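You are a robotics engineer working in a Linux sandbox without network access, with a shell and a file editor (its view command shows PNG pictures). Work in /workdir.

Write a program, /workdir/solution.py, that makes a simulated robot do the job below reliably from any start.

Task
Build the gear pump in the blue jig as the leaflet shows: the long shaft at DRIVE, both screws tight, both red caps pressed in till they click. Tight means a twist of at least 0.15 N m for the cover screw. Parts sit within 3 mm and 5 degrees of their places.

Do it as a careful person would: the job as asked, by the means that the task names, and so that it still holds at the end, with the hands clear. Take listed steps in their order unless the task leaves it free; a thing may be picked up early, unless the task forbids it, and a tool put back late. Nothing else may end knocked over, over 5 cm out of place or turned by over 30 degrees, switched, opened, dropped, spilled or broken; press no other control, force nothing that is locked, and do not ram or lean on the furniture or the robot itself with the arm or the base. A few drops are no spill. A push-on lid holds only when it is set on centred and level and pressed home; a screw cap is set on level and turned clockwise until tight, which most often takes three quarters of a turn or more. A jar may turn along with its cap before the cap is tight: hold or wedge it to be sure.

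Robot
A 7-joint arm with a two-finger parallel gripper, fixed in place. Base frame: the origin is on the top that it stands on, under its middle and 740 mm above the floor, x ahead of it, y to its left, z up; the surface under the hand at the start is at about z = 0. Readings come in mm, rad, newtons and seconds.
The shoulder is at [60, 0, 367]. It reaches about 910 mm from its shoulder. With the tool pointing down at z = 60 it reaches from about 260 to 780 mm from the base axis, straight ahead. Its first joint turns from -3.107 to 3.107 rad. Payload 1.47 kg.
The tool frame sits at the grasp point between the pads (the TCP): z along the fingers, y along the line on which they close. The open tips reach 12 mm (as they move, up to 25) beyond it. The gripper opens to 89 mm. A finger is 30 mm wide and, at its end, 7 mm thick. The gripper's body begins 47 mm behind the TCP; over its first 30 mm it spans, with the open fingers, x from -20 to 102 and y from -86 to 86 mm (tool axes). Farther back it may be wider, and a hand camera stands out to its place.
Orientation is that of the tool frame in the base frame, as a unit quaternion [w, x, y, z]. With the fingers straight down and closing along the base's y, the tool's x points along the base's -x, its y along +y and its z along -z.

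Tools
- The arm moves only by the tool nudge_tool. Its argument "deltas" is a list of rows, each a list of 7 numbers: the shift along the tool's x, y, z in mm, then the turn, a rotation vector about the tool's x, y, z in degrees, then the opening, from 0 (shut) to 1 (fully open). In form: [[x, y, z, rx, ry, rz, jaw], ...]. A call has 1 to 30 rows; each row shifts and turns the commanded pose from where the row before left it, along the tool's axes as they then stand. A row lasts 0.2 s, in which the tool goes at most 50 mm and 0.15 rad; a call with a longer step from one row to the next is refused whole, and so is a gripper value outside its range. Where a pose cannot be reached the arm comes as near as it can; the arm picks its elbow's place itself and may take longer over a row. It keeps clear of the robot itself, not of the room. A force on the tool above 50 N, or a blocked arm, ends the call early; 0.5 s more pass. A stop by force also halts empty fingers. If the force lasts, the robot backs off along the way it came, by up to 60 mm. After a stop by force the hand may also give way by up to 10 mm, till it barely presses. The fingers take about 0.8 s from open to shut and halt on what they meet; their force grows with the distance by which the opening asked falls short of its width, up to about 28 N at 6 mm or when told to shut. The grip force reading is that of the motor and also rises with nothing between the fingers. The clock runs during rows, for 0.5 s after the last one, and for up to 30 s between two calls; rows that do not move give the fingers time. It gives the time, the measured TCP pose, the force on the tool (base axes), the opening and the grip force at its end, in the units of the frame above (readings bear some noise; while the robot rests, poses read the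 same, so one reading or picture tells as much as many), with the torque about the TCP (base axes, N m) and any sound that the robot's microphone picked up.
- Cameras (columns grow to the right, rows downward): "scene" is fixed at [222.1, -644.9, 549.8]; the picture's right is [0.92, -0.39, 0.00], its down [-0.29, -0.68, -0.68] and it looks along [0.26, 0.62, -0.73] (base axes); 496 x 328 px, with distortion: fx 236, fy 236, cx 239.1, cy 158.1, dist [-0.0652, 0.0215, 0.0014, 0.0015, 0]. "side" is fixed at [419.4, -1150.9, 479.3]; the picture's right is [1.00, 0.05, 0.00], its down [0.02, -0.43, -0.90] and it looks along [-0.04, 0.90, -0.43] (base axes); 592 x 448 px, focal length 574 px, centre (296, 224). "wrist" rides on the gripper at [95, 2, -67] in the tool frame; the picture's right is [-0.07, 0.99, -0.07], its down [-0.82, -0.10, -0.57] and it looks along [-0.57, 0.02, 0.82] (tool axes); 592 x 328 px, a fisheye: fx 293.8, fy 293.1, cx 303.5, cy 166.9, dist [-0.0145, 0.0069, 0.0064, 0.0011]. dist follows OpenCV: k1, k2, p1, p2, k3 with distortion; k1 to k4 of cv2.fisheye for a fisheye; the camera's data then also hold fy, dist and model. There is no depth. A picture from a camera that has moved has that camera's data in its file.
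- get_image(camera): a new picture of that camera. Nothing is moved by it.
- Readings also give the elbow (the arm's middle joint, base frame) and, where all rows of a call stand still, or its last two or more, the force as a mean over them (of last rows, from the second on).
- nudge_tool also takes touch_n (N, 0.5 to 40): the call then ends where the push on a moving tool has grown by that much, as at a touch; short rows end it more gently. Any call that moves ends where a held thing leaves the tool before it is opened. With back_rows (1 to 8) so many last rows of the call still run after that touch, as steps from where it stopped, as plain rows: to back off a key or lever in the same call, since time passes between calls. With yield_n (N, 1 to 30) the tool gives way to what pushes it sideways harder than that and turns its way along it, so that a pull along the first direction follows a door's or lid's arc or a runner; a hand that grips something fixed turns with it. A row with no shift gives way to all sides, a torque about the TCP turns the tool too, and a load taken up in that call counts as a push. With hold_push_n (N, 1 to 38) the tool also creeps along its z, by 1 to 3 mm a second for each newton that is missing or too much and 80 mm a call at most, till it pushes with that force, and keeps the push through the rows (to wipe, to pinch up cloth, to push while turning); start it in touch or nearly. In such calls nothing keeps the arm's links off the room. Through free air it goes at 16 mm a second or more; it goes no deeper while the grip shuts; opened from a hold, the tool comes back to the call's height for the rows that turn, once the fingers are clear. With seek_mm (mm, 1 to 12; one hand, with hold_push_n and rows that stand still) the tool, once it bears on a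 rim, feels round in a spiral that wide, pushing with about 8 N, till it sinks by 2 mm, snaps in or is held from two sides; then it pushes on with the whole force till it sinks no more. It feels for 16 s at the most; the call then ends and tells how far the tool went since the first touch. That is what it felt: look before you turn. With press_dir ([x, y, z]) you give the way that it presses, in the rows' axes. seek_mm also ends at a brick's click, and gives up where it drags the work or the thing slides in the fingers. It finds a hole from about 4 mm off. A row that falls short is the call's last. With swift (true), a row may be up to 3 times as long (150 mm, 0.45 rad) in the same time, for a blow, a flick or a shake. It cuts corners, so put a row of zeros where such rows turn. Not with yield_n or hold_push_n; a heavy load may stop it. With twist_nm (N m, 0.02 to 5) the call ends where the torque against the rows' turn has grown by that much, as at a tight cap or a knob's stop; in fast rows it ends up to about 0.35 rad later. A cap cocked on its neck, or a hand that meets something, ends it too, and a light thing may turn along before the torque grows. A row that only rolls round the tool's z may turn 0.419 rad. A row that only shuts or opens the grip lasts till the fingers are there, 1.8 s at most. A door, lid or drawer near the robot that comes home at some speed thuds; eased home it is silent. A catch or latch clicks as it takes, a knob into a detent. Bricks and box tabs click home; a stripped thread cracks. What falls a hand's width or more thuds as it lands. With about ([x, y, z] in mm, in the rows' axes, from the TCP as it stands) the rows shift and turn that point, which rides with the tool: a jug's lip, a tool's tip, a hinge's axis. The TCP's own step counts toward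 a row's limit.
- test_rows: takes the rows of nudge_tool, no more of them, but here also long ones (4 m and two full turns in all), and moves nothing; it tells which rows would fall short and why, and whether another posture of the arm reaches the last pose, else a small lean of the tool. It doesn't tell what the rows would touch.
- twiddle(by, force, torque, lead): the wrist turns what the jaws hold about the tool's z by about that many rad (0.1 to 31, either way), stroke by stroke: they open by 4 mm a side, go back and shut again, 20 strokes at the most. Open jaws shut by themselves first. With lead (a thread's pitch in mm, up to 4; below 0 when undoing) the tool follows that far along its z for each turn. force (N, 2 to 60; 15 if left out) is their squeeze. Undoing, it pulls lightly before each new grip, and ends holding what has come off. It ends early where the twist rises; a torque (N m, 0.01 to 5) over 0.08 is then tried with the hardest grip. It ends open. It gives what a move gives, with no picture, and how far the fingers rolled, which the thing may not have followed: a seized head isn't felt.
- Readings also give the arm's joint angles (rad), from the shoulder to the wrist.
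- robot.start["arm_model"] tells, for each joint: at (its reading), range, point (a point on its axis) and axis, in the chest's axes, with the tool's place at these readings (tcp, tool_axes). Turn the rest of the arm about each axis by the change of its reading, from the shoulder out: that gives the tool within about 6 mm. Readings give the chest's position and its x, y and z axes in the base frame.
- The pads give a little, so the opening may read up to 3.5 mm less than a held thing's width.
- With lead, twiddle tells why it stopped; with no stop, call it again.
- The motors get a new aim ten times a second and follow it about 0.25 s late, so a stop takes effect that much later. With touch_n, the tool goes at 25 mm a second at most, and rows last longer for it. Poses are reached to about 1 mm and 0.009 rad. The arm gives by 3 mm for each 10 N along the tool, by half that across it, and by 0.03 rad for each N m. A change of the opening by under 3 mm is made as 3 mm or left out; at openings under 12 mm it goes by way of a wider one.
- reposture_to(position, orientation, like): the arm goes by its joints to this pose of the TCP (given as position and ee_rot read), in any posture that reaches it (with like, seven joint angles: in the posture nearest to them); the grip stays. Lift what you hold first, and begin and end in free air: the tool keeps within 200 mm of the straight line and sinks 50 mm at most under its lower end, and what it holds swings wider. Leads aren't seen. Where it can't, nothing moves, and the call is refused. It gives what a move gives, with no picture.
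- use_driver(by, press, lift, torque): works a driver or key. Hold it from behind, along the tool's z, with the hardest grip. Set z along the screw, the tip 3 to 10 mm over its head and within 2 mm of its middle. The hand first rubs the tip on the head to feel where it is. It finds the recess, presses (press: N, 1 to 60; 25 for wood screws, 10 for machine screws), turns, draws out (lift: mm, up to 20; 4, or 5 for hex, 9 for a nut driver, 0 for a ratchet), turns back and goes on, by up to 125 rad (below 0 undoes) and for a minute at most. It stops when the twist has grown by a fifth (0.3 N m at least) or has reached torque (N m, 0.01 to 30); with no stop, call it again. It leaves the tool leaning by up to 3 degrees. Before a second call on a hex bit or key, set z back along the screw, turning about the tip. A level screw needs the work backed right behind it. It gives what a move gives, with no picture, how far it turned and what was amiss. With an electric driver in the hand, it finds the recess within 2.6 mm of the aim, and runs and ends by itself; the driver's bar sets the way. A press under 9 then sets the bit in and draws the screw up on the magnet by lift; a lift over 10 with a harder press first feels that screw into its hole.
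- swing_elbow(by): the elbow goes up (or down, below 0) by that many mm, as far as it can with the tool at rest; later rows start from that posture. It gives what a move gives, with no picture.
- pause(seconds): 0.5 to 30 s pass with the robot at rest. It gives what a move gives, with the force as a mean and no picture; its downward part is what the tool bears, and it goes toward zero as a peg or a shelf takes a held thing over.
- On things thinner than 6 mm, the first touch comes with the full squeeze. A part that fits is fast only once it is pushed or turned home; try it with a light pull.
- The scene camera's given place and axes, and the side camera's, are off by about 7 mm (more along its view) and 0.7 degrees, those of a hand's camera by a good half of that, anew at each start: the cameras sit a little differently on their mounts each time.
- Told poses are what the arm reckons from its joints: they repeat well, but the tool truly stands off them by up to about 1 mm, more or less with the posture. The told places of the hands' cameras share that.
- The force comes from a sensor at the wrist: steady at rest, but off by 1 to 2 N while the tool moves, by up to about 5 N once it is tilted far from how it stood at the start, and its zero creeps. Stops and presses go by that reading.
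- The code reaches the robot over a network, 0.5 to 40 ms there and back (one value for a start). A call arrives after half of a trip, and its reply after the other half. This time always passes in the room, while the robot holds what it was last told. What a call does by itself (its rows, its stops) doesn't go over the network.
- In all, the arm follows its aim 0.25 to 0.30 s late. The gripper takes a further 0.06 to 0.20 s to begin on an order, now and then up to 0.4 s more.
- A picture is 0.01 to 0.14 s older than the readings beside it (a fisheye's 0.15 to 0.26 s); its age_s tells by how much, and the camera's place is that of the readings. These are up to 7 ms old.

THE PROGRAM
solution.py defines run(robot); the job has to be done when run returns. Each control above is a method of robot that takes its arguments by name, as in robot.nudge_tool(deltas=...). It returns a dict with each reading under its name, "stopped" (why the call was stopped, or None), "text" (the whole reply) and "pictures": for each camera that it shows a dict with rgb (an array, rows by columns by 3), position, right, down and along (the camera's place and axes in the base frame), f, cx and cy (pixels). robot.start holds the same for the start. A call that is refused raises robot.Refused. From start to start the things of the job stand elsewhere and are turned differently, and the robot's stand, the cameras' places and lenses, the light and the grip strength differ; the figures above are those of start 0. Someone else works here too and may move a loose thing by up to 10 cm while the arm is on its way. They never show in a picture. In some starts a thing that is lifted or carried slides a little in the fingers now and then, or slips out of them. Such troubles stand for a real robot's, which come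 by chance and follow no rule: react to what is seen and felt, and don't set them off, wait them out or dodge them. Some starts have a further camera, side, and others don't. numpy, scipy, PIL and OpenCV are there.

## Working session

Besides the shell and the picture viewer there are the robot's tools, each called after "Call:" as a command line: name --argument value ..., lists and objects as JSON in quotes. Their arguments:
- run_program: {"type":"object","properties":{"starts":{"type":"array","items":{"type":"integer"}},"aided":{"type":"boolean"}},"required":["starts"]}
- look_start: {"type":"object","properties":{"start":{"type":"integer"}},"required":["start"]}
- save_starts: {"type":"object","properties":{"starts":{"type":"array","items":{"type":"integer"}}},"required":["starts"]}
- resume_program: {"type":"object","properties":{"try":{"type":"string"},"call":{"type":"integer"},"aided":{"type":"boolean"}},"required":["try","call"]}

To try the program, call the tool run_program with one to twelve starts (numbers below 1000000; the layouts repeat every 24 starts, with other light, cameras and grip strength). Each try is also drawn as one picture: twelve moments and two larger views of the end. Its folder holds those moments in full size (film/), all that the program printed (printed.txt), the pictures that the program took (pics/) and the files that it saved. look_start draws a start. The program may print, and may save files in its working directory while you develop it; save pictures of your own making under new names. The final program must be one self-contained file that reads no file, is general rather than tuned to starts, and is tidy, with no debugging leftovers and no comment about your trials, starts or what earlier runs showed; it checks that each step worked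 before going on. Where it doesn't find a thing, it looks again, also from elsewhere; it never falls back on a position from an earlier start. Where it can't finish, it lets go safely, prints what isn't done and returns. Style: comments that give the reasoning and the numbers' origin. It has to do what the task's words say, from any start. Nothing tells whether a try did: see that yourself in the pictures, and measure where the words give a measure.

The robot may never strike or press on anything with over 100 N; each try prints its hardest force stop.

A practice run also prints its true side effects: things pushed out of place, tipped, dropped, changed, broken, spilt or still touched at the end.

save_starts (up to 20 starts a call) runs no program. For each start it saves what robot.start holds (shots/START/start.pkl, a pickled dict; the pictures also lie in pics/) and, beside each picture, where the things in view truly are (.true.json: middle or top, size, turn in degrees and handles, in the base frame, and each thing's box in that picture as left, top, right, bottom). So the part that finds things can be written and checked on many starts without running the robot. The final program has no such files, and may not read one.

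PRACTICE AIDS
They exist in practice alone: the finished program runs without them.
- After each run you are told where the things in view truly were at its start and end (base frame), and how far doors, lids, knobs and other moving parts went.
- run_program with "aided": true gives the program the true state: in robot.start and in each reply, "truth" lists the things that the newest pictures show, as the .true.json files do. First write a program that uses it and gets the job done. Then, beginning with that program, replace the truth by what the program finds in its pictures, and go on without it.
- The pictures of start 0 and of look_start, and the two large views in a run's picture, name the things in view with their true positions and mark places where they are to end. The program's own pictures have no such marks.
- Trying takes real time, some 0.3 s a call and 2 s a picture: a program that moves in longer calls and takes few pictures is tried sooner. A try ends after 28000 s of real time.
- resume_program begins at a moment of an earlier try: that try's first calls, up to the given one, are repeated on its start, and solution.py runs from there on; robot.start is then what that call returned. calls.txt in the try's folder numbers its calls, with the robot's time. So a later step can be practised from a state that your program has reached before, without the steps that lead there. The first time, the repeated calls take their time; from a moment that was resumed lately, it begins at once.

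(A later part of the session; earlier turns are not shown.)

View /workdir/v/end068.png

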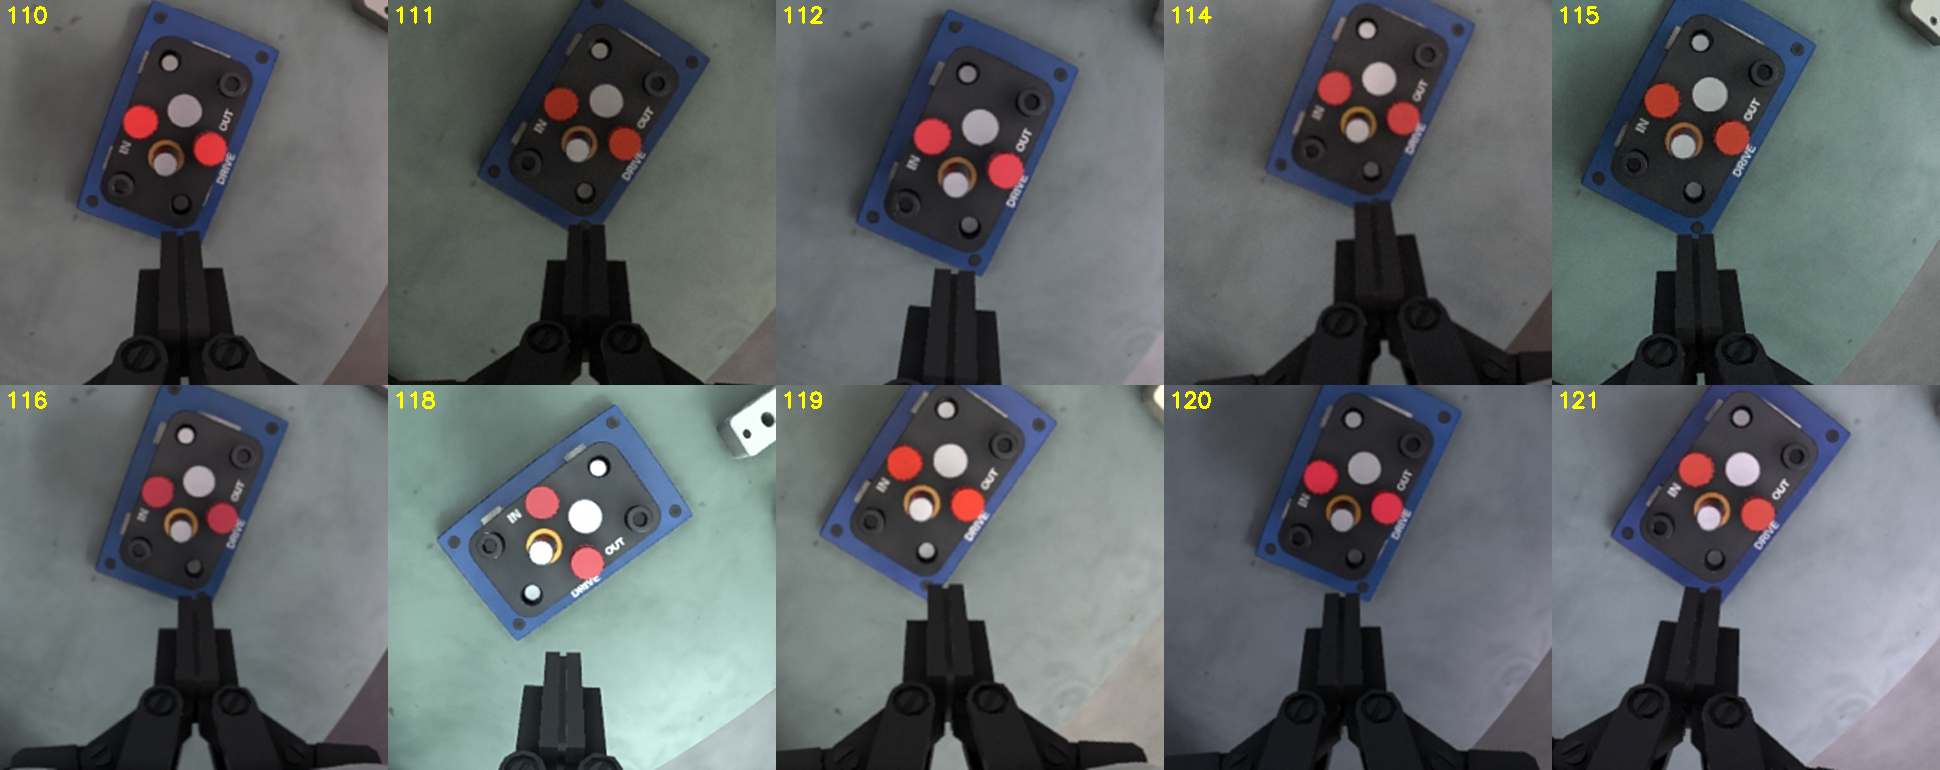

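```bash
cd /workdir; cat src/10_job.py
```

```text
# ---------------------------------------------------------------------------------------------
# The job
# ---------------------------------------------------------------------------------------------
# In the pump's frame, which is the end plate's (for the key, in the jig's):
#   seat    where the part's frame ends up      mouth   the height at which its underside can first catch
#   proud   how far above the seat it stands when it has merely dropped in
#   push    the most force while it is held     slack   how far short of its depth it may be let go
#   spot    where the fingertips press it home  tamp    and with what force
Step = namedtuple("Step", "kind seat mouth proud push slack spot tamp")

BODY_STEPS = (
    [Step(END_PLATE, (0, 0, 0), 10, 0, 10, 3, (0, 0, 18), 8)]
    + [Step(BUSH, (x, 0, 4), 18, 0, 14, 4.3, (x, 0, 18), 42) for x in (DRIVE_X, -DRIVE_X)]
    + [Step(DOWEL, (x, y, 4), 18, 0, 20, 9, (x, y, 46), 44) for x, y in Slab.DOWEL_HOLES]
    + [Step(HOUSING, (0, 0, 18), 46, 0, 16, 3, (0, 19, 36), 12),
       Step(DRIVE_GEAR, (DRIVE_X, 0, 6), 36, 0, 9, 3, (DRIVE_X, 0, 73.6), 10),
       Step(IDLER_GEAR, (-DRIVE_X, 0, 6), 36, 0, 4, 3, (-DRIVE_X, 0, 47.6), 10),
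       Step(COVER, (0, 0, 36), 73.6, 0, 16, 3, (-DRIVE_X, 0, 36 + BOSS_TOP), 15)])
SCREW_STEPS = [Step(SCREW, (x, y, 12), 52, 5, 3, 8, (x, y, 60), 0) for x, y in Slab.SCREW_HOLES]
# The port on the leaflet's side comes first: the hand has to reach it across the other one.
CAP_STEPS = [Step(CAP, (x, y, 44), 52, 1.3, 4, 1.5, (x, y, 64), 42) for x, y in PORTS[::-1]]
STEPS = BODY_STEPS + SCREW_STEPS + CAP_STEPS
KEY_BACK = Step(KEY, (310, 75, -6), 40, 0, 6, 12, None, 0)


class Job:
    def __init__(self, robot):
        self.arm = Arm(robot)
        self.eye = Eye(self.arm)
        self.hand = Hand(self.arm, self.eye)
        self.placed = {}        # the part that has been put in for a step
        self.clicked = set()
        self.done = set()

    @property
    def bench(self):
        return self.eye.bench

    def persist(self, action, what, attempts=3):
        """Each new attempt comes at the work from another side."""
        for _, self.arm.favour in zip(range(attempts), itertools.cycle((0, 0, 50, -50, 100, -100))):
            try:
                return action()
            except Setback as trouble:
                print(f"{what}: {trouble}")
        raise CannotFinish(f"{what}: no success in {attempts} attempts")

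    def build(self):
        self.persist(self.eye.set_up, "finding the jig and the parts")
        for step in STEPS:
            self.persist(lambda: self.fit(step), step.kind.name, 20)
            if step is SCREW_STEPS[-1]:
                self.persist(self.tighten_screws, "tightening the screws", 14)
                self.persist(self.put_key_back, KEY.name, 6)

    def fit(self, step):
        """Gets a part into that step's seat. Returns how far it stands proud."""
        self.clear_hand()
        for _ in range(6):
            if step in self.placed:
                return self.secure(step)
            self.advance(self.eye.find(step.kind), step)
        raise Setback("it was moved again and again without coming to lie well")

    def advance(self, part, step):
        """One move that brings the part into its seat, or to where it is easier to take."""
        move = self.choose_move(part, step)
        if not move:
            return self.make_room(part)
        self.hand.take(part, move)
        if not move.step:
            return self.hand.lay_down()
        seat = self.hand.insert()
        if move.step is step and step is not KEY_BACK:
            part.seat, self.placed[step] = seat, part

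    def make_room(self, part):
        """For a part that the fingers cannot get round: a close neighbour is laid elsewhere, or the part is shoved."""
        for other in self.eye.loose_parts():
            if other is not part and other.seen and other.seen.floor == -np.inf and other.is_near(part.where):
                goals = self.resting_goals(other.kind, other.seen.pose)
                move = Planner(self.arm, self.bench.room(other)).move(other.seen, goals)
                if move:
                    self.hand.take(other, move)
                    return self.hand.lay_down()
        self.hand.rake(part, *Planner(self.arm, self.bench.room(part)).rake(part.seen, self.bench.top))

    def clear_hand(self):
        """After a setback: puts down what is still held, or notes where it was lost."""
        part, move = self.hand.part, self.hand.move
        if part and not len(self.arm.load):
            part.where, self.hand.part = np.r_[self.arm.pose[:2, 3], self.bench.jig[2, 3]], None
        elif part and self.hand.driver:
            self.hand.stow_key()
        elif part:
            goals = self.resting_goals(part.kind, move.pose)
            placing = Planner(self.arm, self.bench.room()).placing(move.grip, move.width, goals)
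            if not placing:
                raise Setback("there is nowhere to put the part down")
            self.hand.move = move._replace(goal=placing[0])
            self.hand.lay_down()

    def choose_move(self, part, step):
        """Straight into the pump if any grip allows it; else stood up, or laid where there is more room."""
        kind, pose = part.kind, part.seen.pose
        choices = [self.seat_goals(step)]
        planner = Planner(self.arm, self.bench.room(part))
        if tilt_of(pose) > 20 and step is CAP_STEPS[0]:
            # Level fingers may not get past the drive shaft. Stood in the other port, the cap can be taken from above.
            choices.append(self.seat_goals(CAP_STEPS[1]))
        if tilt_of(pose) > 20 and kind not in (SCREW, KEY):
            # The squat bush settles onto its end from up to 52 degrees.
            tilts = (15, -15, 32, -32) if kind is BUSH else (0,)
            choices += [self.resting_goals(kind, spin("y", tilt)) for tilt in tilts]
            if kind is DOWEL:       # level fingers cock it in its tight hole, so it is rather stood up first
                choices.reverse()
        if tilt_of(pose) > 160:
            # What stands on its head is first laid on its side.
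            tilts = (120, -120) if kind is CAP else (90, -90)
            choices += [self.resting_goals(kind, spin("y", tilt)) for tilt in tilts]
        choices.append(self.resting_goals(kind, pose))
        return next(filter(None, (planner.move(part.seen, goals) for goals in choices)), None)

    def seat_goals(self, step):
        kind = step.kind
        yaws = np.arange(0, 360, kind.period if isinstance(kind, Slab) or kind is IDLER_GEAR else 10.0)
        if kind is IDLER_GEAR:
            # A tooth of one gear faces a gap of the other, and they turn opposite ways.
            drive = next(part for part in self.bench.parts if part.kind is DRIVE_GEAR)
            yaws = yaws + Gear.period / 2 - heading_of(drive.seat)
        costs = np.zeros(len(yaws))
        if kind is KEY:
            # Its handle goes back along the holder, as it was.
            costs = np.abs(wrap(yaws - 90, 180)) / 4 + np.abs(wrap(yaws - 90)) / 30
        poses = self.bench.frame_of(kind) @ raised(shift(*step.seat), step.proud) @ spin("z", yaws)
        # It has to be in far enough to stand by itself.
        short = {BUSH: 8.6, DOWEL: 4, IDLER_GEAR: 3, SCREW: 20, CAP: 2.5, KEY: 10}.get(kind, 0)
        return Goals(poses, costs, short, step)

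    def resting_goals(self, kind, pose):
        """Poses at free places on the bench: a slab flat, any other part tilted like this pose."""
        room, shoulder = self.bench.room(), self.arm.chain.shoulder
        rest = rigid((0, 0, 0), np.eye(3) if isinstance(kind, Slab) else pose[:3, :3]) @ shift(0, 0, -kind.length / 2)
        rest = raised(rest, -place(rest, kind.skin)[:, 2].min())
        spots = list(Planner(self.arm, room).free_spots(self.bench.top))
        poses = np.concatenate([shift(*spot) @ spin("z", np.arange(0, 360, 15)) @ rest for spot in spots])
        # A lying part is handiest with its top pointing away from the shoulder, the cover turned as in the pump.
        inward = (poses[:, :2, 2] * unit((shoulder - point(poses))[:, :2])).sum(1)
        askew = np.abs(wrap(heading_of(poses) - heading_of(self.bench.pump))) * (kind is COVER)
        costs = np.repeat(np.arange(len(spots)), 24) / 2 + 2 * inward + np.maximum(0, askew - 90) / 30
        clear = room.headroom(place(poses, kind.skin), 12) > -1
        return Goals(poses[clear], costs[clear], 0.5, None)

    def secure(self, step):
        """Presses the part home and makes sure that it is there. A screw only has to stand in its hole."""
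        part = self.placed[step]
        proud = self.tamp(step)
        shows = self.eye.inspect(part)
        there = -2.5 < proud < step.mouth - step.seat[2] - 1
        high = proud > 1.8 + step.proud * (step.kind is SCREW)
        # A cocked part mostly slips home at a second pressing. If not, it is taken out again.
        part.pressed = there and high and not part.pressed
        if not part.pressed and ((high and self.hand.take_back(part)) or not (there and shows)):
            part.seat, part.where = None, point(self.bench.pump, *step.spot)
            del self.placed[step]
            raise Setback(f"it is not in its seat (felt {proud:+.1f} mm off its height)")
        if high:
            raise Setback(f"it stands {proud:.1f} mm proud")
        if step.kind is CAP and step not in self.clicked and proud > 0.5:
            raise Setback("it has not clicked")
        if step.kind is not SCREW:
            self.done.add(step)
        return proud

    def tamp(self, step):
        """Presses on the part with the shut fingertips. Returns how far it then stands above its seat."""
        arm, bench = self.arm, self.bench
        tool = Planner(arm, bench.room(self.placed[step])).touch(point(bench.pump, *step.spot))
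        above = self.hand.hover(tool, 0, 30 if step.kind is SCREW else 20)
        arm.sounds = ""
        touched = arm.feel(raised(tool, -4), step=3)
        lowest = arm.height
        if touched and step.kind is CAP:
            lowest = arm.press(step.tamp, tool[2, 3] - 2, arm.heard_click)
            if arm.heard_click():
                self.clicked.add(step)
        elif touched and step.tamp:
            lowest = arm.press(step.tamp, tool[2, 3] + 0.2)
            if step.kind is DOWEL and lowest < tool[2, 3] + 2:
                # A dowel that keels over lets the fingers down too, but it bears no load there.
                lowest = min(lowest, arm.press(16, tool[2, 3] - 4))
        arm.move(above)
        return lowest - tool[2, 3]

    def tighten_screws(self):
        steps = [step for step in SCREW_STEPS if step not in self.done]
        heights = [self.fit(step) for step in steps]
        heads = [point(self.bench.pump, *step.spot) + [0, 0, height] for step, height in zip(steps, heights)]
        self.put_key_back()
        key = self.bench.key
        # Along its handle the key keeps the lean that it has in its holder; across, the jaws right it.
        hole = self.bench.jig @ shift(*KEY_BACK.seat)
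        upright = hole @ spin("z", heading_of(inverse(hole) @ key.seen.pose))
        pivot = (KEY_BACK.mouth - KEY_BACK.seat[2]) / 2
        lean = np.degrees((inverse(upright) @ key.seen.pose)[1, 3] / (Key.HANDLE - pivot))
        key.seen.pose = upright @ shift(0, 0, pivot) @ spin("x", -lean) @ shift(0, 0, -pivot)
        move = Planner(self.arm, self.bench.room(key)).move(key.seen, self.seat_goals(KEY_BACK))
        if not move:
            raise Setback("the hand cannot get at the key")
        self.hand.take(key, move._replace(opening=40))
        for step, head in zip(steps, heads):
            self.hand.drive(head)
            self.done.add(step)
        self.hand.stow_key()
        # A screw that binds on its way down would feel tight, too.
        for step in steps:
            if self.tamp(step) > 1.5:
                self.done.remove(step)
                raise Setback("a screw's head is not down on the cover")

    def put_key_back(self):
        """Sees to it that the key stands in its holder."""
        self.clear_hand()
        for _ in range(4):
            key = self.eye.find(KEY)
            if key.seen.floor > -np.inf:
                return
            self.advance(key, KEY_BACK)
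        raise Setback("the key does not go back into its holder")

    def retire(self):
        """Leaves the hand empty, open and well above the bench."""
        try:
            self.persist(self.clear_hand, "putting the part down", 2)
        except CannotFinish:
            # As a last resort it is set down on whatever lies under it.
            with contextlib.suppress(Setback):
                self.arm.feel(raised(self.arm.pose, -self.arm.height), step=5)
            self.hand.let_go()
        self.arm.move(raised(self.arm.pose, max(10, 200 - self.arm.height)))
        self.arm.jaws(60)


def run(robot):
    job = Job(robot)
    try:
        job.build()
        print("The pump is built.")
    except CannotFinish as trouble:
        left = [step.kind.name for step in STEPS if step not in job.done]
        print(f"Stopped: {trouble}. Not done: {', '.join(left)}.")
    job.retire()
```

```bash
cd /workdir; grep -n -A28 "def press" solution.py; for s in 111 112; do echo == $s; awk '{if ($1>60 && $1<330) printf "%s:%.1f%s ", $1, $2-p, substr($4,1,1); p=$2} END{print ""}' runs/068_start$s/calls.txt; done; grep -n -A45 "def drive" solution.py
```

```text
639:    def press(self, force, floor, until=lambda: False):
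640-        """Pushes straight down, harder step by step, till the tool is at the floor or sinks no more.
641-
642-        Left to itself the arm would give sideways and cock the part, so that is made up for.
643-        Returns the tool's lowest height.
644-        """
645-        start, sunk = self.pose, 1
646-        for _ in range(16):
647-            if self.height < floor or until() or (self.force[2] > force - 2.5 and sunk < 0.3):
648-                break
649-            drift = [(point(start) - point(self.pose)) * [1, 1, 0], untwist(start @ inverse(self.pose))[3:]]
650-            before = self.height
651-            self.ease(0.7 * np.array(drift) - self.give([0, 0, min(self.force[2] + 8, force)] - self.force))
652-            sunk = before - self.height
653-            if self.stopped:
654-                break
655-            if sunk > 2 and self.force[2] < 1 and self.height > floor:
656-                # It has come free, so the next stop is felt for.
657-                self.feel(raised(start, floor - 1.5 - start[2, 3]), step=3)
658-        lowest = self.height
659-        if self.force[2] > 5:
660-            self.ease(self.give(self.force))
661-        return lowest
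662-
663-    def ease(self, motion):
664-        half = self.row((motion @ self.pose[:3, :3]).ravel() / 2)
665-        self.run([half, half, self.row()])
666-
667-    def jaws(self, opening):
== 111
61:0.0g 62:2.1r 63:2.0r 64:2.0r 65:2.0r 66:0.9n 67:0.7n 68:0.0g 69:2.2r 70:2.0r 71:0.9n 72:0.7n 73:0.1g 74:1.9r 75:0.9n 76:0.8n 77:0.0g 78:2.2r 79:2.1r 80:1.0n 81:0.7n 82:0.0g 83:1.9r 84:1.7r 85:1.0n 86:0.7n 87:0.0g 88:1.7r 89:1.4r 90:1.0n 91:0.7n 92:0.0g 93:2.8r 94:1.0n 95:0.7n 96:0.0g 97:2.5r 98:1.7n 99:0.7n 100:0.0g 101:31.8r 102:1.7r 103:0.9n 104:0.8n 105:0.0g 106:6.0r 107:1.0n 108:0.7n 109:0.0g 110:5.1r 111:0.9n 112:0.7n 113:0.1g 114:1.9n 115:1.7n 116:2.0n 117:1.2n 118:2.2r 119:0.9n 120:1.6n 121:0.0g 122:0.9n 123:1.8n 124:0.9n 125:1.0n 126:2.1n 127:1.4n 128:1.0n 129:1.5n 130:1.9n 131:2.3n 132:0.9n 133:1.8n 134:0.8n 135:0.0g 136:1.6r 137:1.6r 138:1.0n 139:0.7n 140:0.0g 141:4.0r 142:1.0n 143:0.7n 144:0.0g 145:5.1r 146:0.9n 147:1.0n 148:0.9n 149:0.8n 150:0.0g 151:1.8n 152:1.1n 153:2.0n 154:1.2n 155:2.0r 156:1.0n 157:0.7n 158:0.0g 159:1.0n 160:1.7n 161:2.2n 162:1.1n 163:1.2n 164:1.1n 165:1.1n 166:1.0n 167:1.5n 168:1.5n 169:1.6n 170:1.1n 171:1.2n 172:1.1n 173:1.1n 174:1.2n 175:1.4n 176:1.0n 177:1.8n 178:0.7n 179:0.0g 180:1.7r 181:1.4r 182:1.0n 183:0.7n 184:0.0g 185:3.7r 186:0.9n 187:0.8n 188:0.0g 189:3.2r 190:0.9n 191:0.8n 192:0.0g 193:1.8n 194:1.1n 195:2.0n 196:1.2n 197:1.9n 198:0.7n 199:0.1g 200:1.0n 201:1.7n 202:0.9n 203:2.1n 204:1.1n 205:1.2n 206:1.1n 207:1.2n 208:1.1n 209:1.1n 210:1.6n 211:1.4n 212:1.9n 213:1.1n 214:1.2n 215:1.1n 216:1.2n 217:1.1n 218:1.1n 219:1.0n 220:1.8n 221:0.7n 222:0.0g 223:2.0r 224:0.9n 225:0.7n 226:0.1g 227:2.8r 228:0.9n 229:0.7n 230:0.0g 231:2.6r 232:1.0n 233:0.9n 234:2.4n 235:1.1n 236:1.9n 237:1.2n 238:1.6r 239:1.0n 240:0.7n 241:0.0g 242:1.0n 243:1.7n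 244:1.0n 245:0.9n 246:2.2n 247:0.9n 248:1.1n 249:1.2n 250:1.1n 251:1.2n 252:1.1n 253:1.1n 254:1.2n 255:1.1n 256:1.2n 257:1.1n 258:0.9n 259:1.6n 260:1.4n 261:2.4n 262:1.1n 263:1.2n 264:1.1n 265:1.2n 266:1.1n 267:0.9n 268:1.9n 269:0.8n 270:0.0g 271:2.0r 272:0.9n 273:0.8n 274:0.0g 275:2.6r 276:0.9n 277:0.7n 278:0.1g 279:2.3r 280:0.9n 281:0.9n 282:1.0n 283:2.1n 284:1.1n 285:2.0n 286:1.2n 287:1.6r 288:0.9n 289:0.7n 290:0.1g 291:0.9n 292:1.8n 293:0.9n 294:2.2n 295:1.2n 296:1.1n 297:1.2n 298:1.1n 299:1.1n 300:1.2n 301:1.1n 302:1.2n 303:1.1n 304:1.1n 305:1.2n 306:0.9n 307:1.6n 308:1.4n 309:2.3n 310:1.2n 311:1.1n 312:1.1n 313:1.0n 314:1.5r 315:0.9n 316:0.8n 317:0.0g 318:1.7r 319:1.7r 320:0.9n 321:0.8n 322:0.0g 323:4.5r 324:0.9n 325:0.8n 326:0.0g 327:3.4r 328:0.9n 329:0.9n 
== 112
61:1.8r 62:2.5r 63:1.7r 64:1.7r 65:1.8n 66:0.8n 67:0.0g 68:2.9r 69:1.1n 70:0.7n 71:0.1g 72:1.9n 73:0.7n 74:0.1g 75:2.3r 76:1.0n 77:0.8n 78:0.0g 79:2.7r 80:2.6r 81:1.0n 82:0.8n 83:0.0g 84:2.1r 85:1.5r 86:1.4r 87:1.0n 88:0.8n 89:0.1g 90:31.8r 91:1.8r 92:1.0n 93:0.8n 94:0.0g 95:6.1r 96:1.0n 97:0.8n 98:0.1g 99:5.3r 100:1.0n 101:1.8n 102:1.0n 103:1.0n 104:0.8n 105:0.0g 106:2.1n 107:1.7n 108:2.8n 109:1.3n 110:1.7r 111:1.0n 112:0.8n 113:0.0g 114:1.1n 115:1.7n 116:1.0n 117:1.0n 118:2.2n 119:1.5n 120:1.2n 121:1.6n 122:1.8r 123:1.5n 124:2.4n 125:1.0n 126:1.8n 127:0.8n 128:0.0g 129:2.8r 130:1.0n 131:0.8n 132:0.0g 133:2.8r 134:2.7r 135:1.0n 136:0.8n 137:0.0g 138:2.6r 139:1.7r 140:1.0n 141:1.0n 142:1.0n 143:0.8n 144:0.1g 145:1.8n 146:1.2n 147:2.0n 148:1.3n 149:1.8n 150:0.8n 151:0.0g 152:1.1n 153:1.8n 154:1.0n 155:1.0n 156:2.2n 157:0.9n 158:1.2n 159:1.2n 160:1.2n 161:1.2n 162:1.2n 163:1.2n 164:1.6n 165:1.6n 166:1.5n 167:1.2n 168:1.2n 169:1.2n 170:1.2n 171:1.2n 172:1.2n 173:1.2n 174:1.2n 175:1.0n 176:1.0n 177:1.9n 178:0.8n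 179:0.0g 180:2.0r 181:1.8r 182:1.0n 183:0.8n 184:0.1g 185:4.6r 186:0.9n 187:0.8n 188:0.1g 189:4.3r 190:1.0n 191:1.0n 192:0.8n 193:0.0g 194:2.1n 195:1.2n 196:2.0n 197:1.2n 198:2.3n 199:0.7n 200:0.1g 201:1.0n 202:1.8n 203:1.0n 204:1.0n 205:2.0n 206:1.2n 207:1.2n 208:1.2n 209:1.2n 210:1.2n 211:1.6n 212:1.5n 213:1.6n 214:1.2n 215:1.2n 216:1.2n 217:1.2n 218:1.2n 219:1.2n 220:1.2n 221:1.0n 222:1.8n 223:0.8n 224:0.1g 225:2.1r 226:1.0n 227:0.8n 228:0.0g 229:2.9r 230:1.0n 231:0.8n 232:0.0g 233:2.7r 234:1.0n 235:1.0n 236:2.2n 237:1.0n 238:2.0n 239:1.2n 240:1.6r 241:1.0n 242:0.8n 243:0.1g 244:1.0n 245:1.8n 246:1.0n 247:2.2n 248:1.0n 249:1.3n 250:1.1n 251:1.2n 252:1.2n 253:1.2n 254:1.4n 255:1.3n 256:1.2n 257:1.2n 258:1.2n 259:1.2n 260:1.2n 261:1.5n 262:1.1n 263:1.2n 264:1.2n 265:1.2n 266:1.2n 267:1.2n 268:1.2n 269:1.8n 270:1.6n 271:1.5n 272:1.8n 273:1.2n 274:1.2n 275:1.2n 276:1.2n 277:1.2n 278:1.2n 279:1.2n 280:1.2n 281:1.2n 282:1.2n 283:1.0n 284:1.8n 285:0.8n 286:0.1g 287:2.0r 288:1.0n 289:0.8n 290:0.0g 291:2.7r 292:1.0n 293:0.8n 294:0.0g 295:3.0r 296:1.0n 297:1.0n 298:1.0n 299:2.2n 300:1.2n 301:2.0n 302:1.3n 303:1.6r 304:1.0n 305:0.8n 306:0.1g 307:1.0n 308:1.8n 309:2.2n 310:1.0n 311:1.2n 312:1.2n 313:1.2n 314:1.2n 315:1.2n 316:1.2n 317:1.2n 318:1.0n 319:1.6n 320:1.5n 321:2.5n 322:1.2n 323:1.1n 324:1.2n 325:1.2n 326:1.2n 327:1.2n 328:1.0n 329:1.6r 
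2293:    def drive(self, head):
2294-        """Tightens the screw whose head's top is at that point, with the key that is held."""
2295-        bench, move = self.eye.bench, self.move
2296-        first, angle = Planner(self.arm, bench.room(self.part)).stroke(head, move.grip, move.width)
2297-        self.hover(shift(*head) @ spin("z", first) @ move.grip, move.width, 35)
2298-        # The cover's front edge is bare between the shaft seal and the dowel's hole.
2299-        self.driver.aim(head, bench.pump @ shift(-25, -27, 52) @ spin("z", -90), angle)
2300-        self.driver.tighten()
2301-
2302-    def stow_key(self):
2303-        """Puts the key that is held by its handle back into the holder, whose near end serves to feel the tip."""
2304-        jig, move = self.eye.bench.jig, self.move
2305-        x, y, bottom, top = RACK_HOLES[KEY][0]
2306-        self.hover(move.goal @ move.grip, move.width, 70 - self.driver.tip[2])
2307-        self.driver.aim(point(jig, x, y, top), jig @ shift(KEY_HOLDER[0, 0], y - 12, top) @ spin("z", 180), 0)
2308-        self.driver.stow(top - bottom)
2309-        self.let_go()
2310-
2311-
2312-class Driver:
2313-    """Works with the key, which is held by its handle.
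2314-
2315-    use_driver needs the key in line with the fingers, but the holder is mostly out of an upright
2316-    hand's reach. So the hand swings round the key instead. The key may sink and swing between the
2317-    pads, and its handle hides its tip from the camera, so where the tip is has to be felt.
2318-    """
2319-    LEAD = 1.25         # M8
2320-    SOCKET = 4.7        # its depth, as felt with the key
2321-    PRESS = 4
2322-    TIGHT = 0.3         # N m: twice what the task asks, and half of what pries the jaws open
2323-    CLEAR = 9           # the tip's height over a hole between two tries
2324-
2325-    def __init__(self, arm, grip):
2326-        self.arm, self.grip = arm, grip
2327-        self.tip = np.zeros(3)      # where the key's tip really is, in the frame that the key had when it was taken
2328-
2329-    def aim(self, mouth, edge, angle):
2330-        """Begins work on a hole, with the key above it.
2331-
2332-        The edge is a frame on the rim of a flat top nearby, its x pointing out; the angle is a stroke's.
2333-        """
2334-        self.mouth, self.edge, self.angle = mouth.copy(), edge, angle
2335-        self.first = self.yaw = heading_of(self.key)
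2336-        self.guess = np.zeros(3)    # how far aside the next try goes
2337-        self.misses = 0
2338-        self.felt = []              # the key's frames while its tip sat in the socket
```

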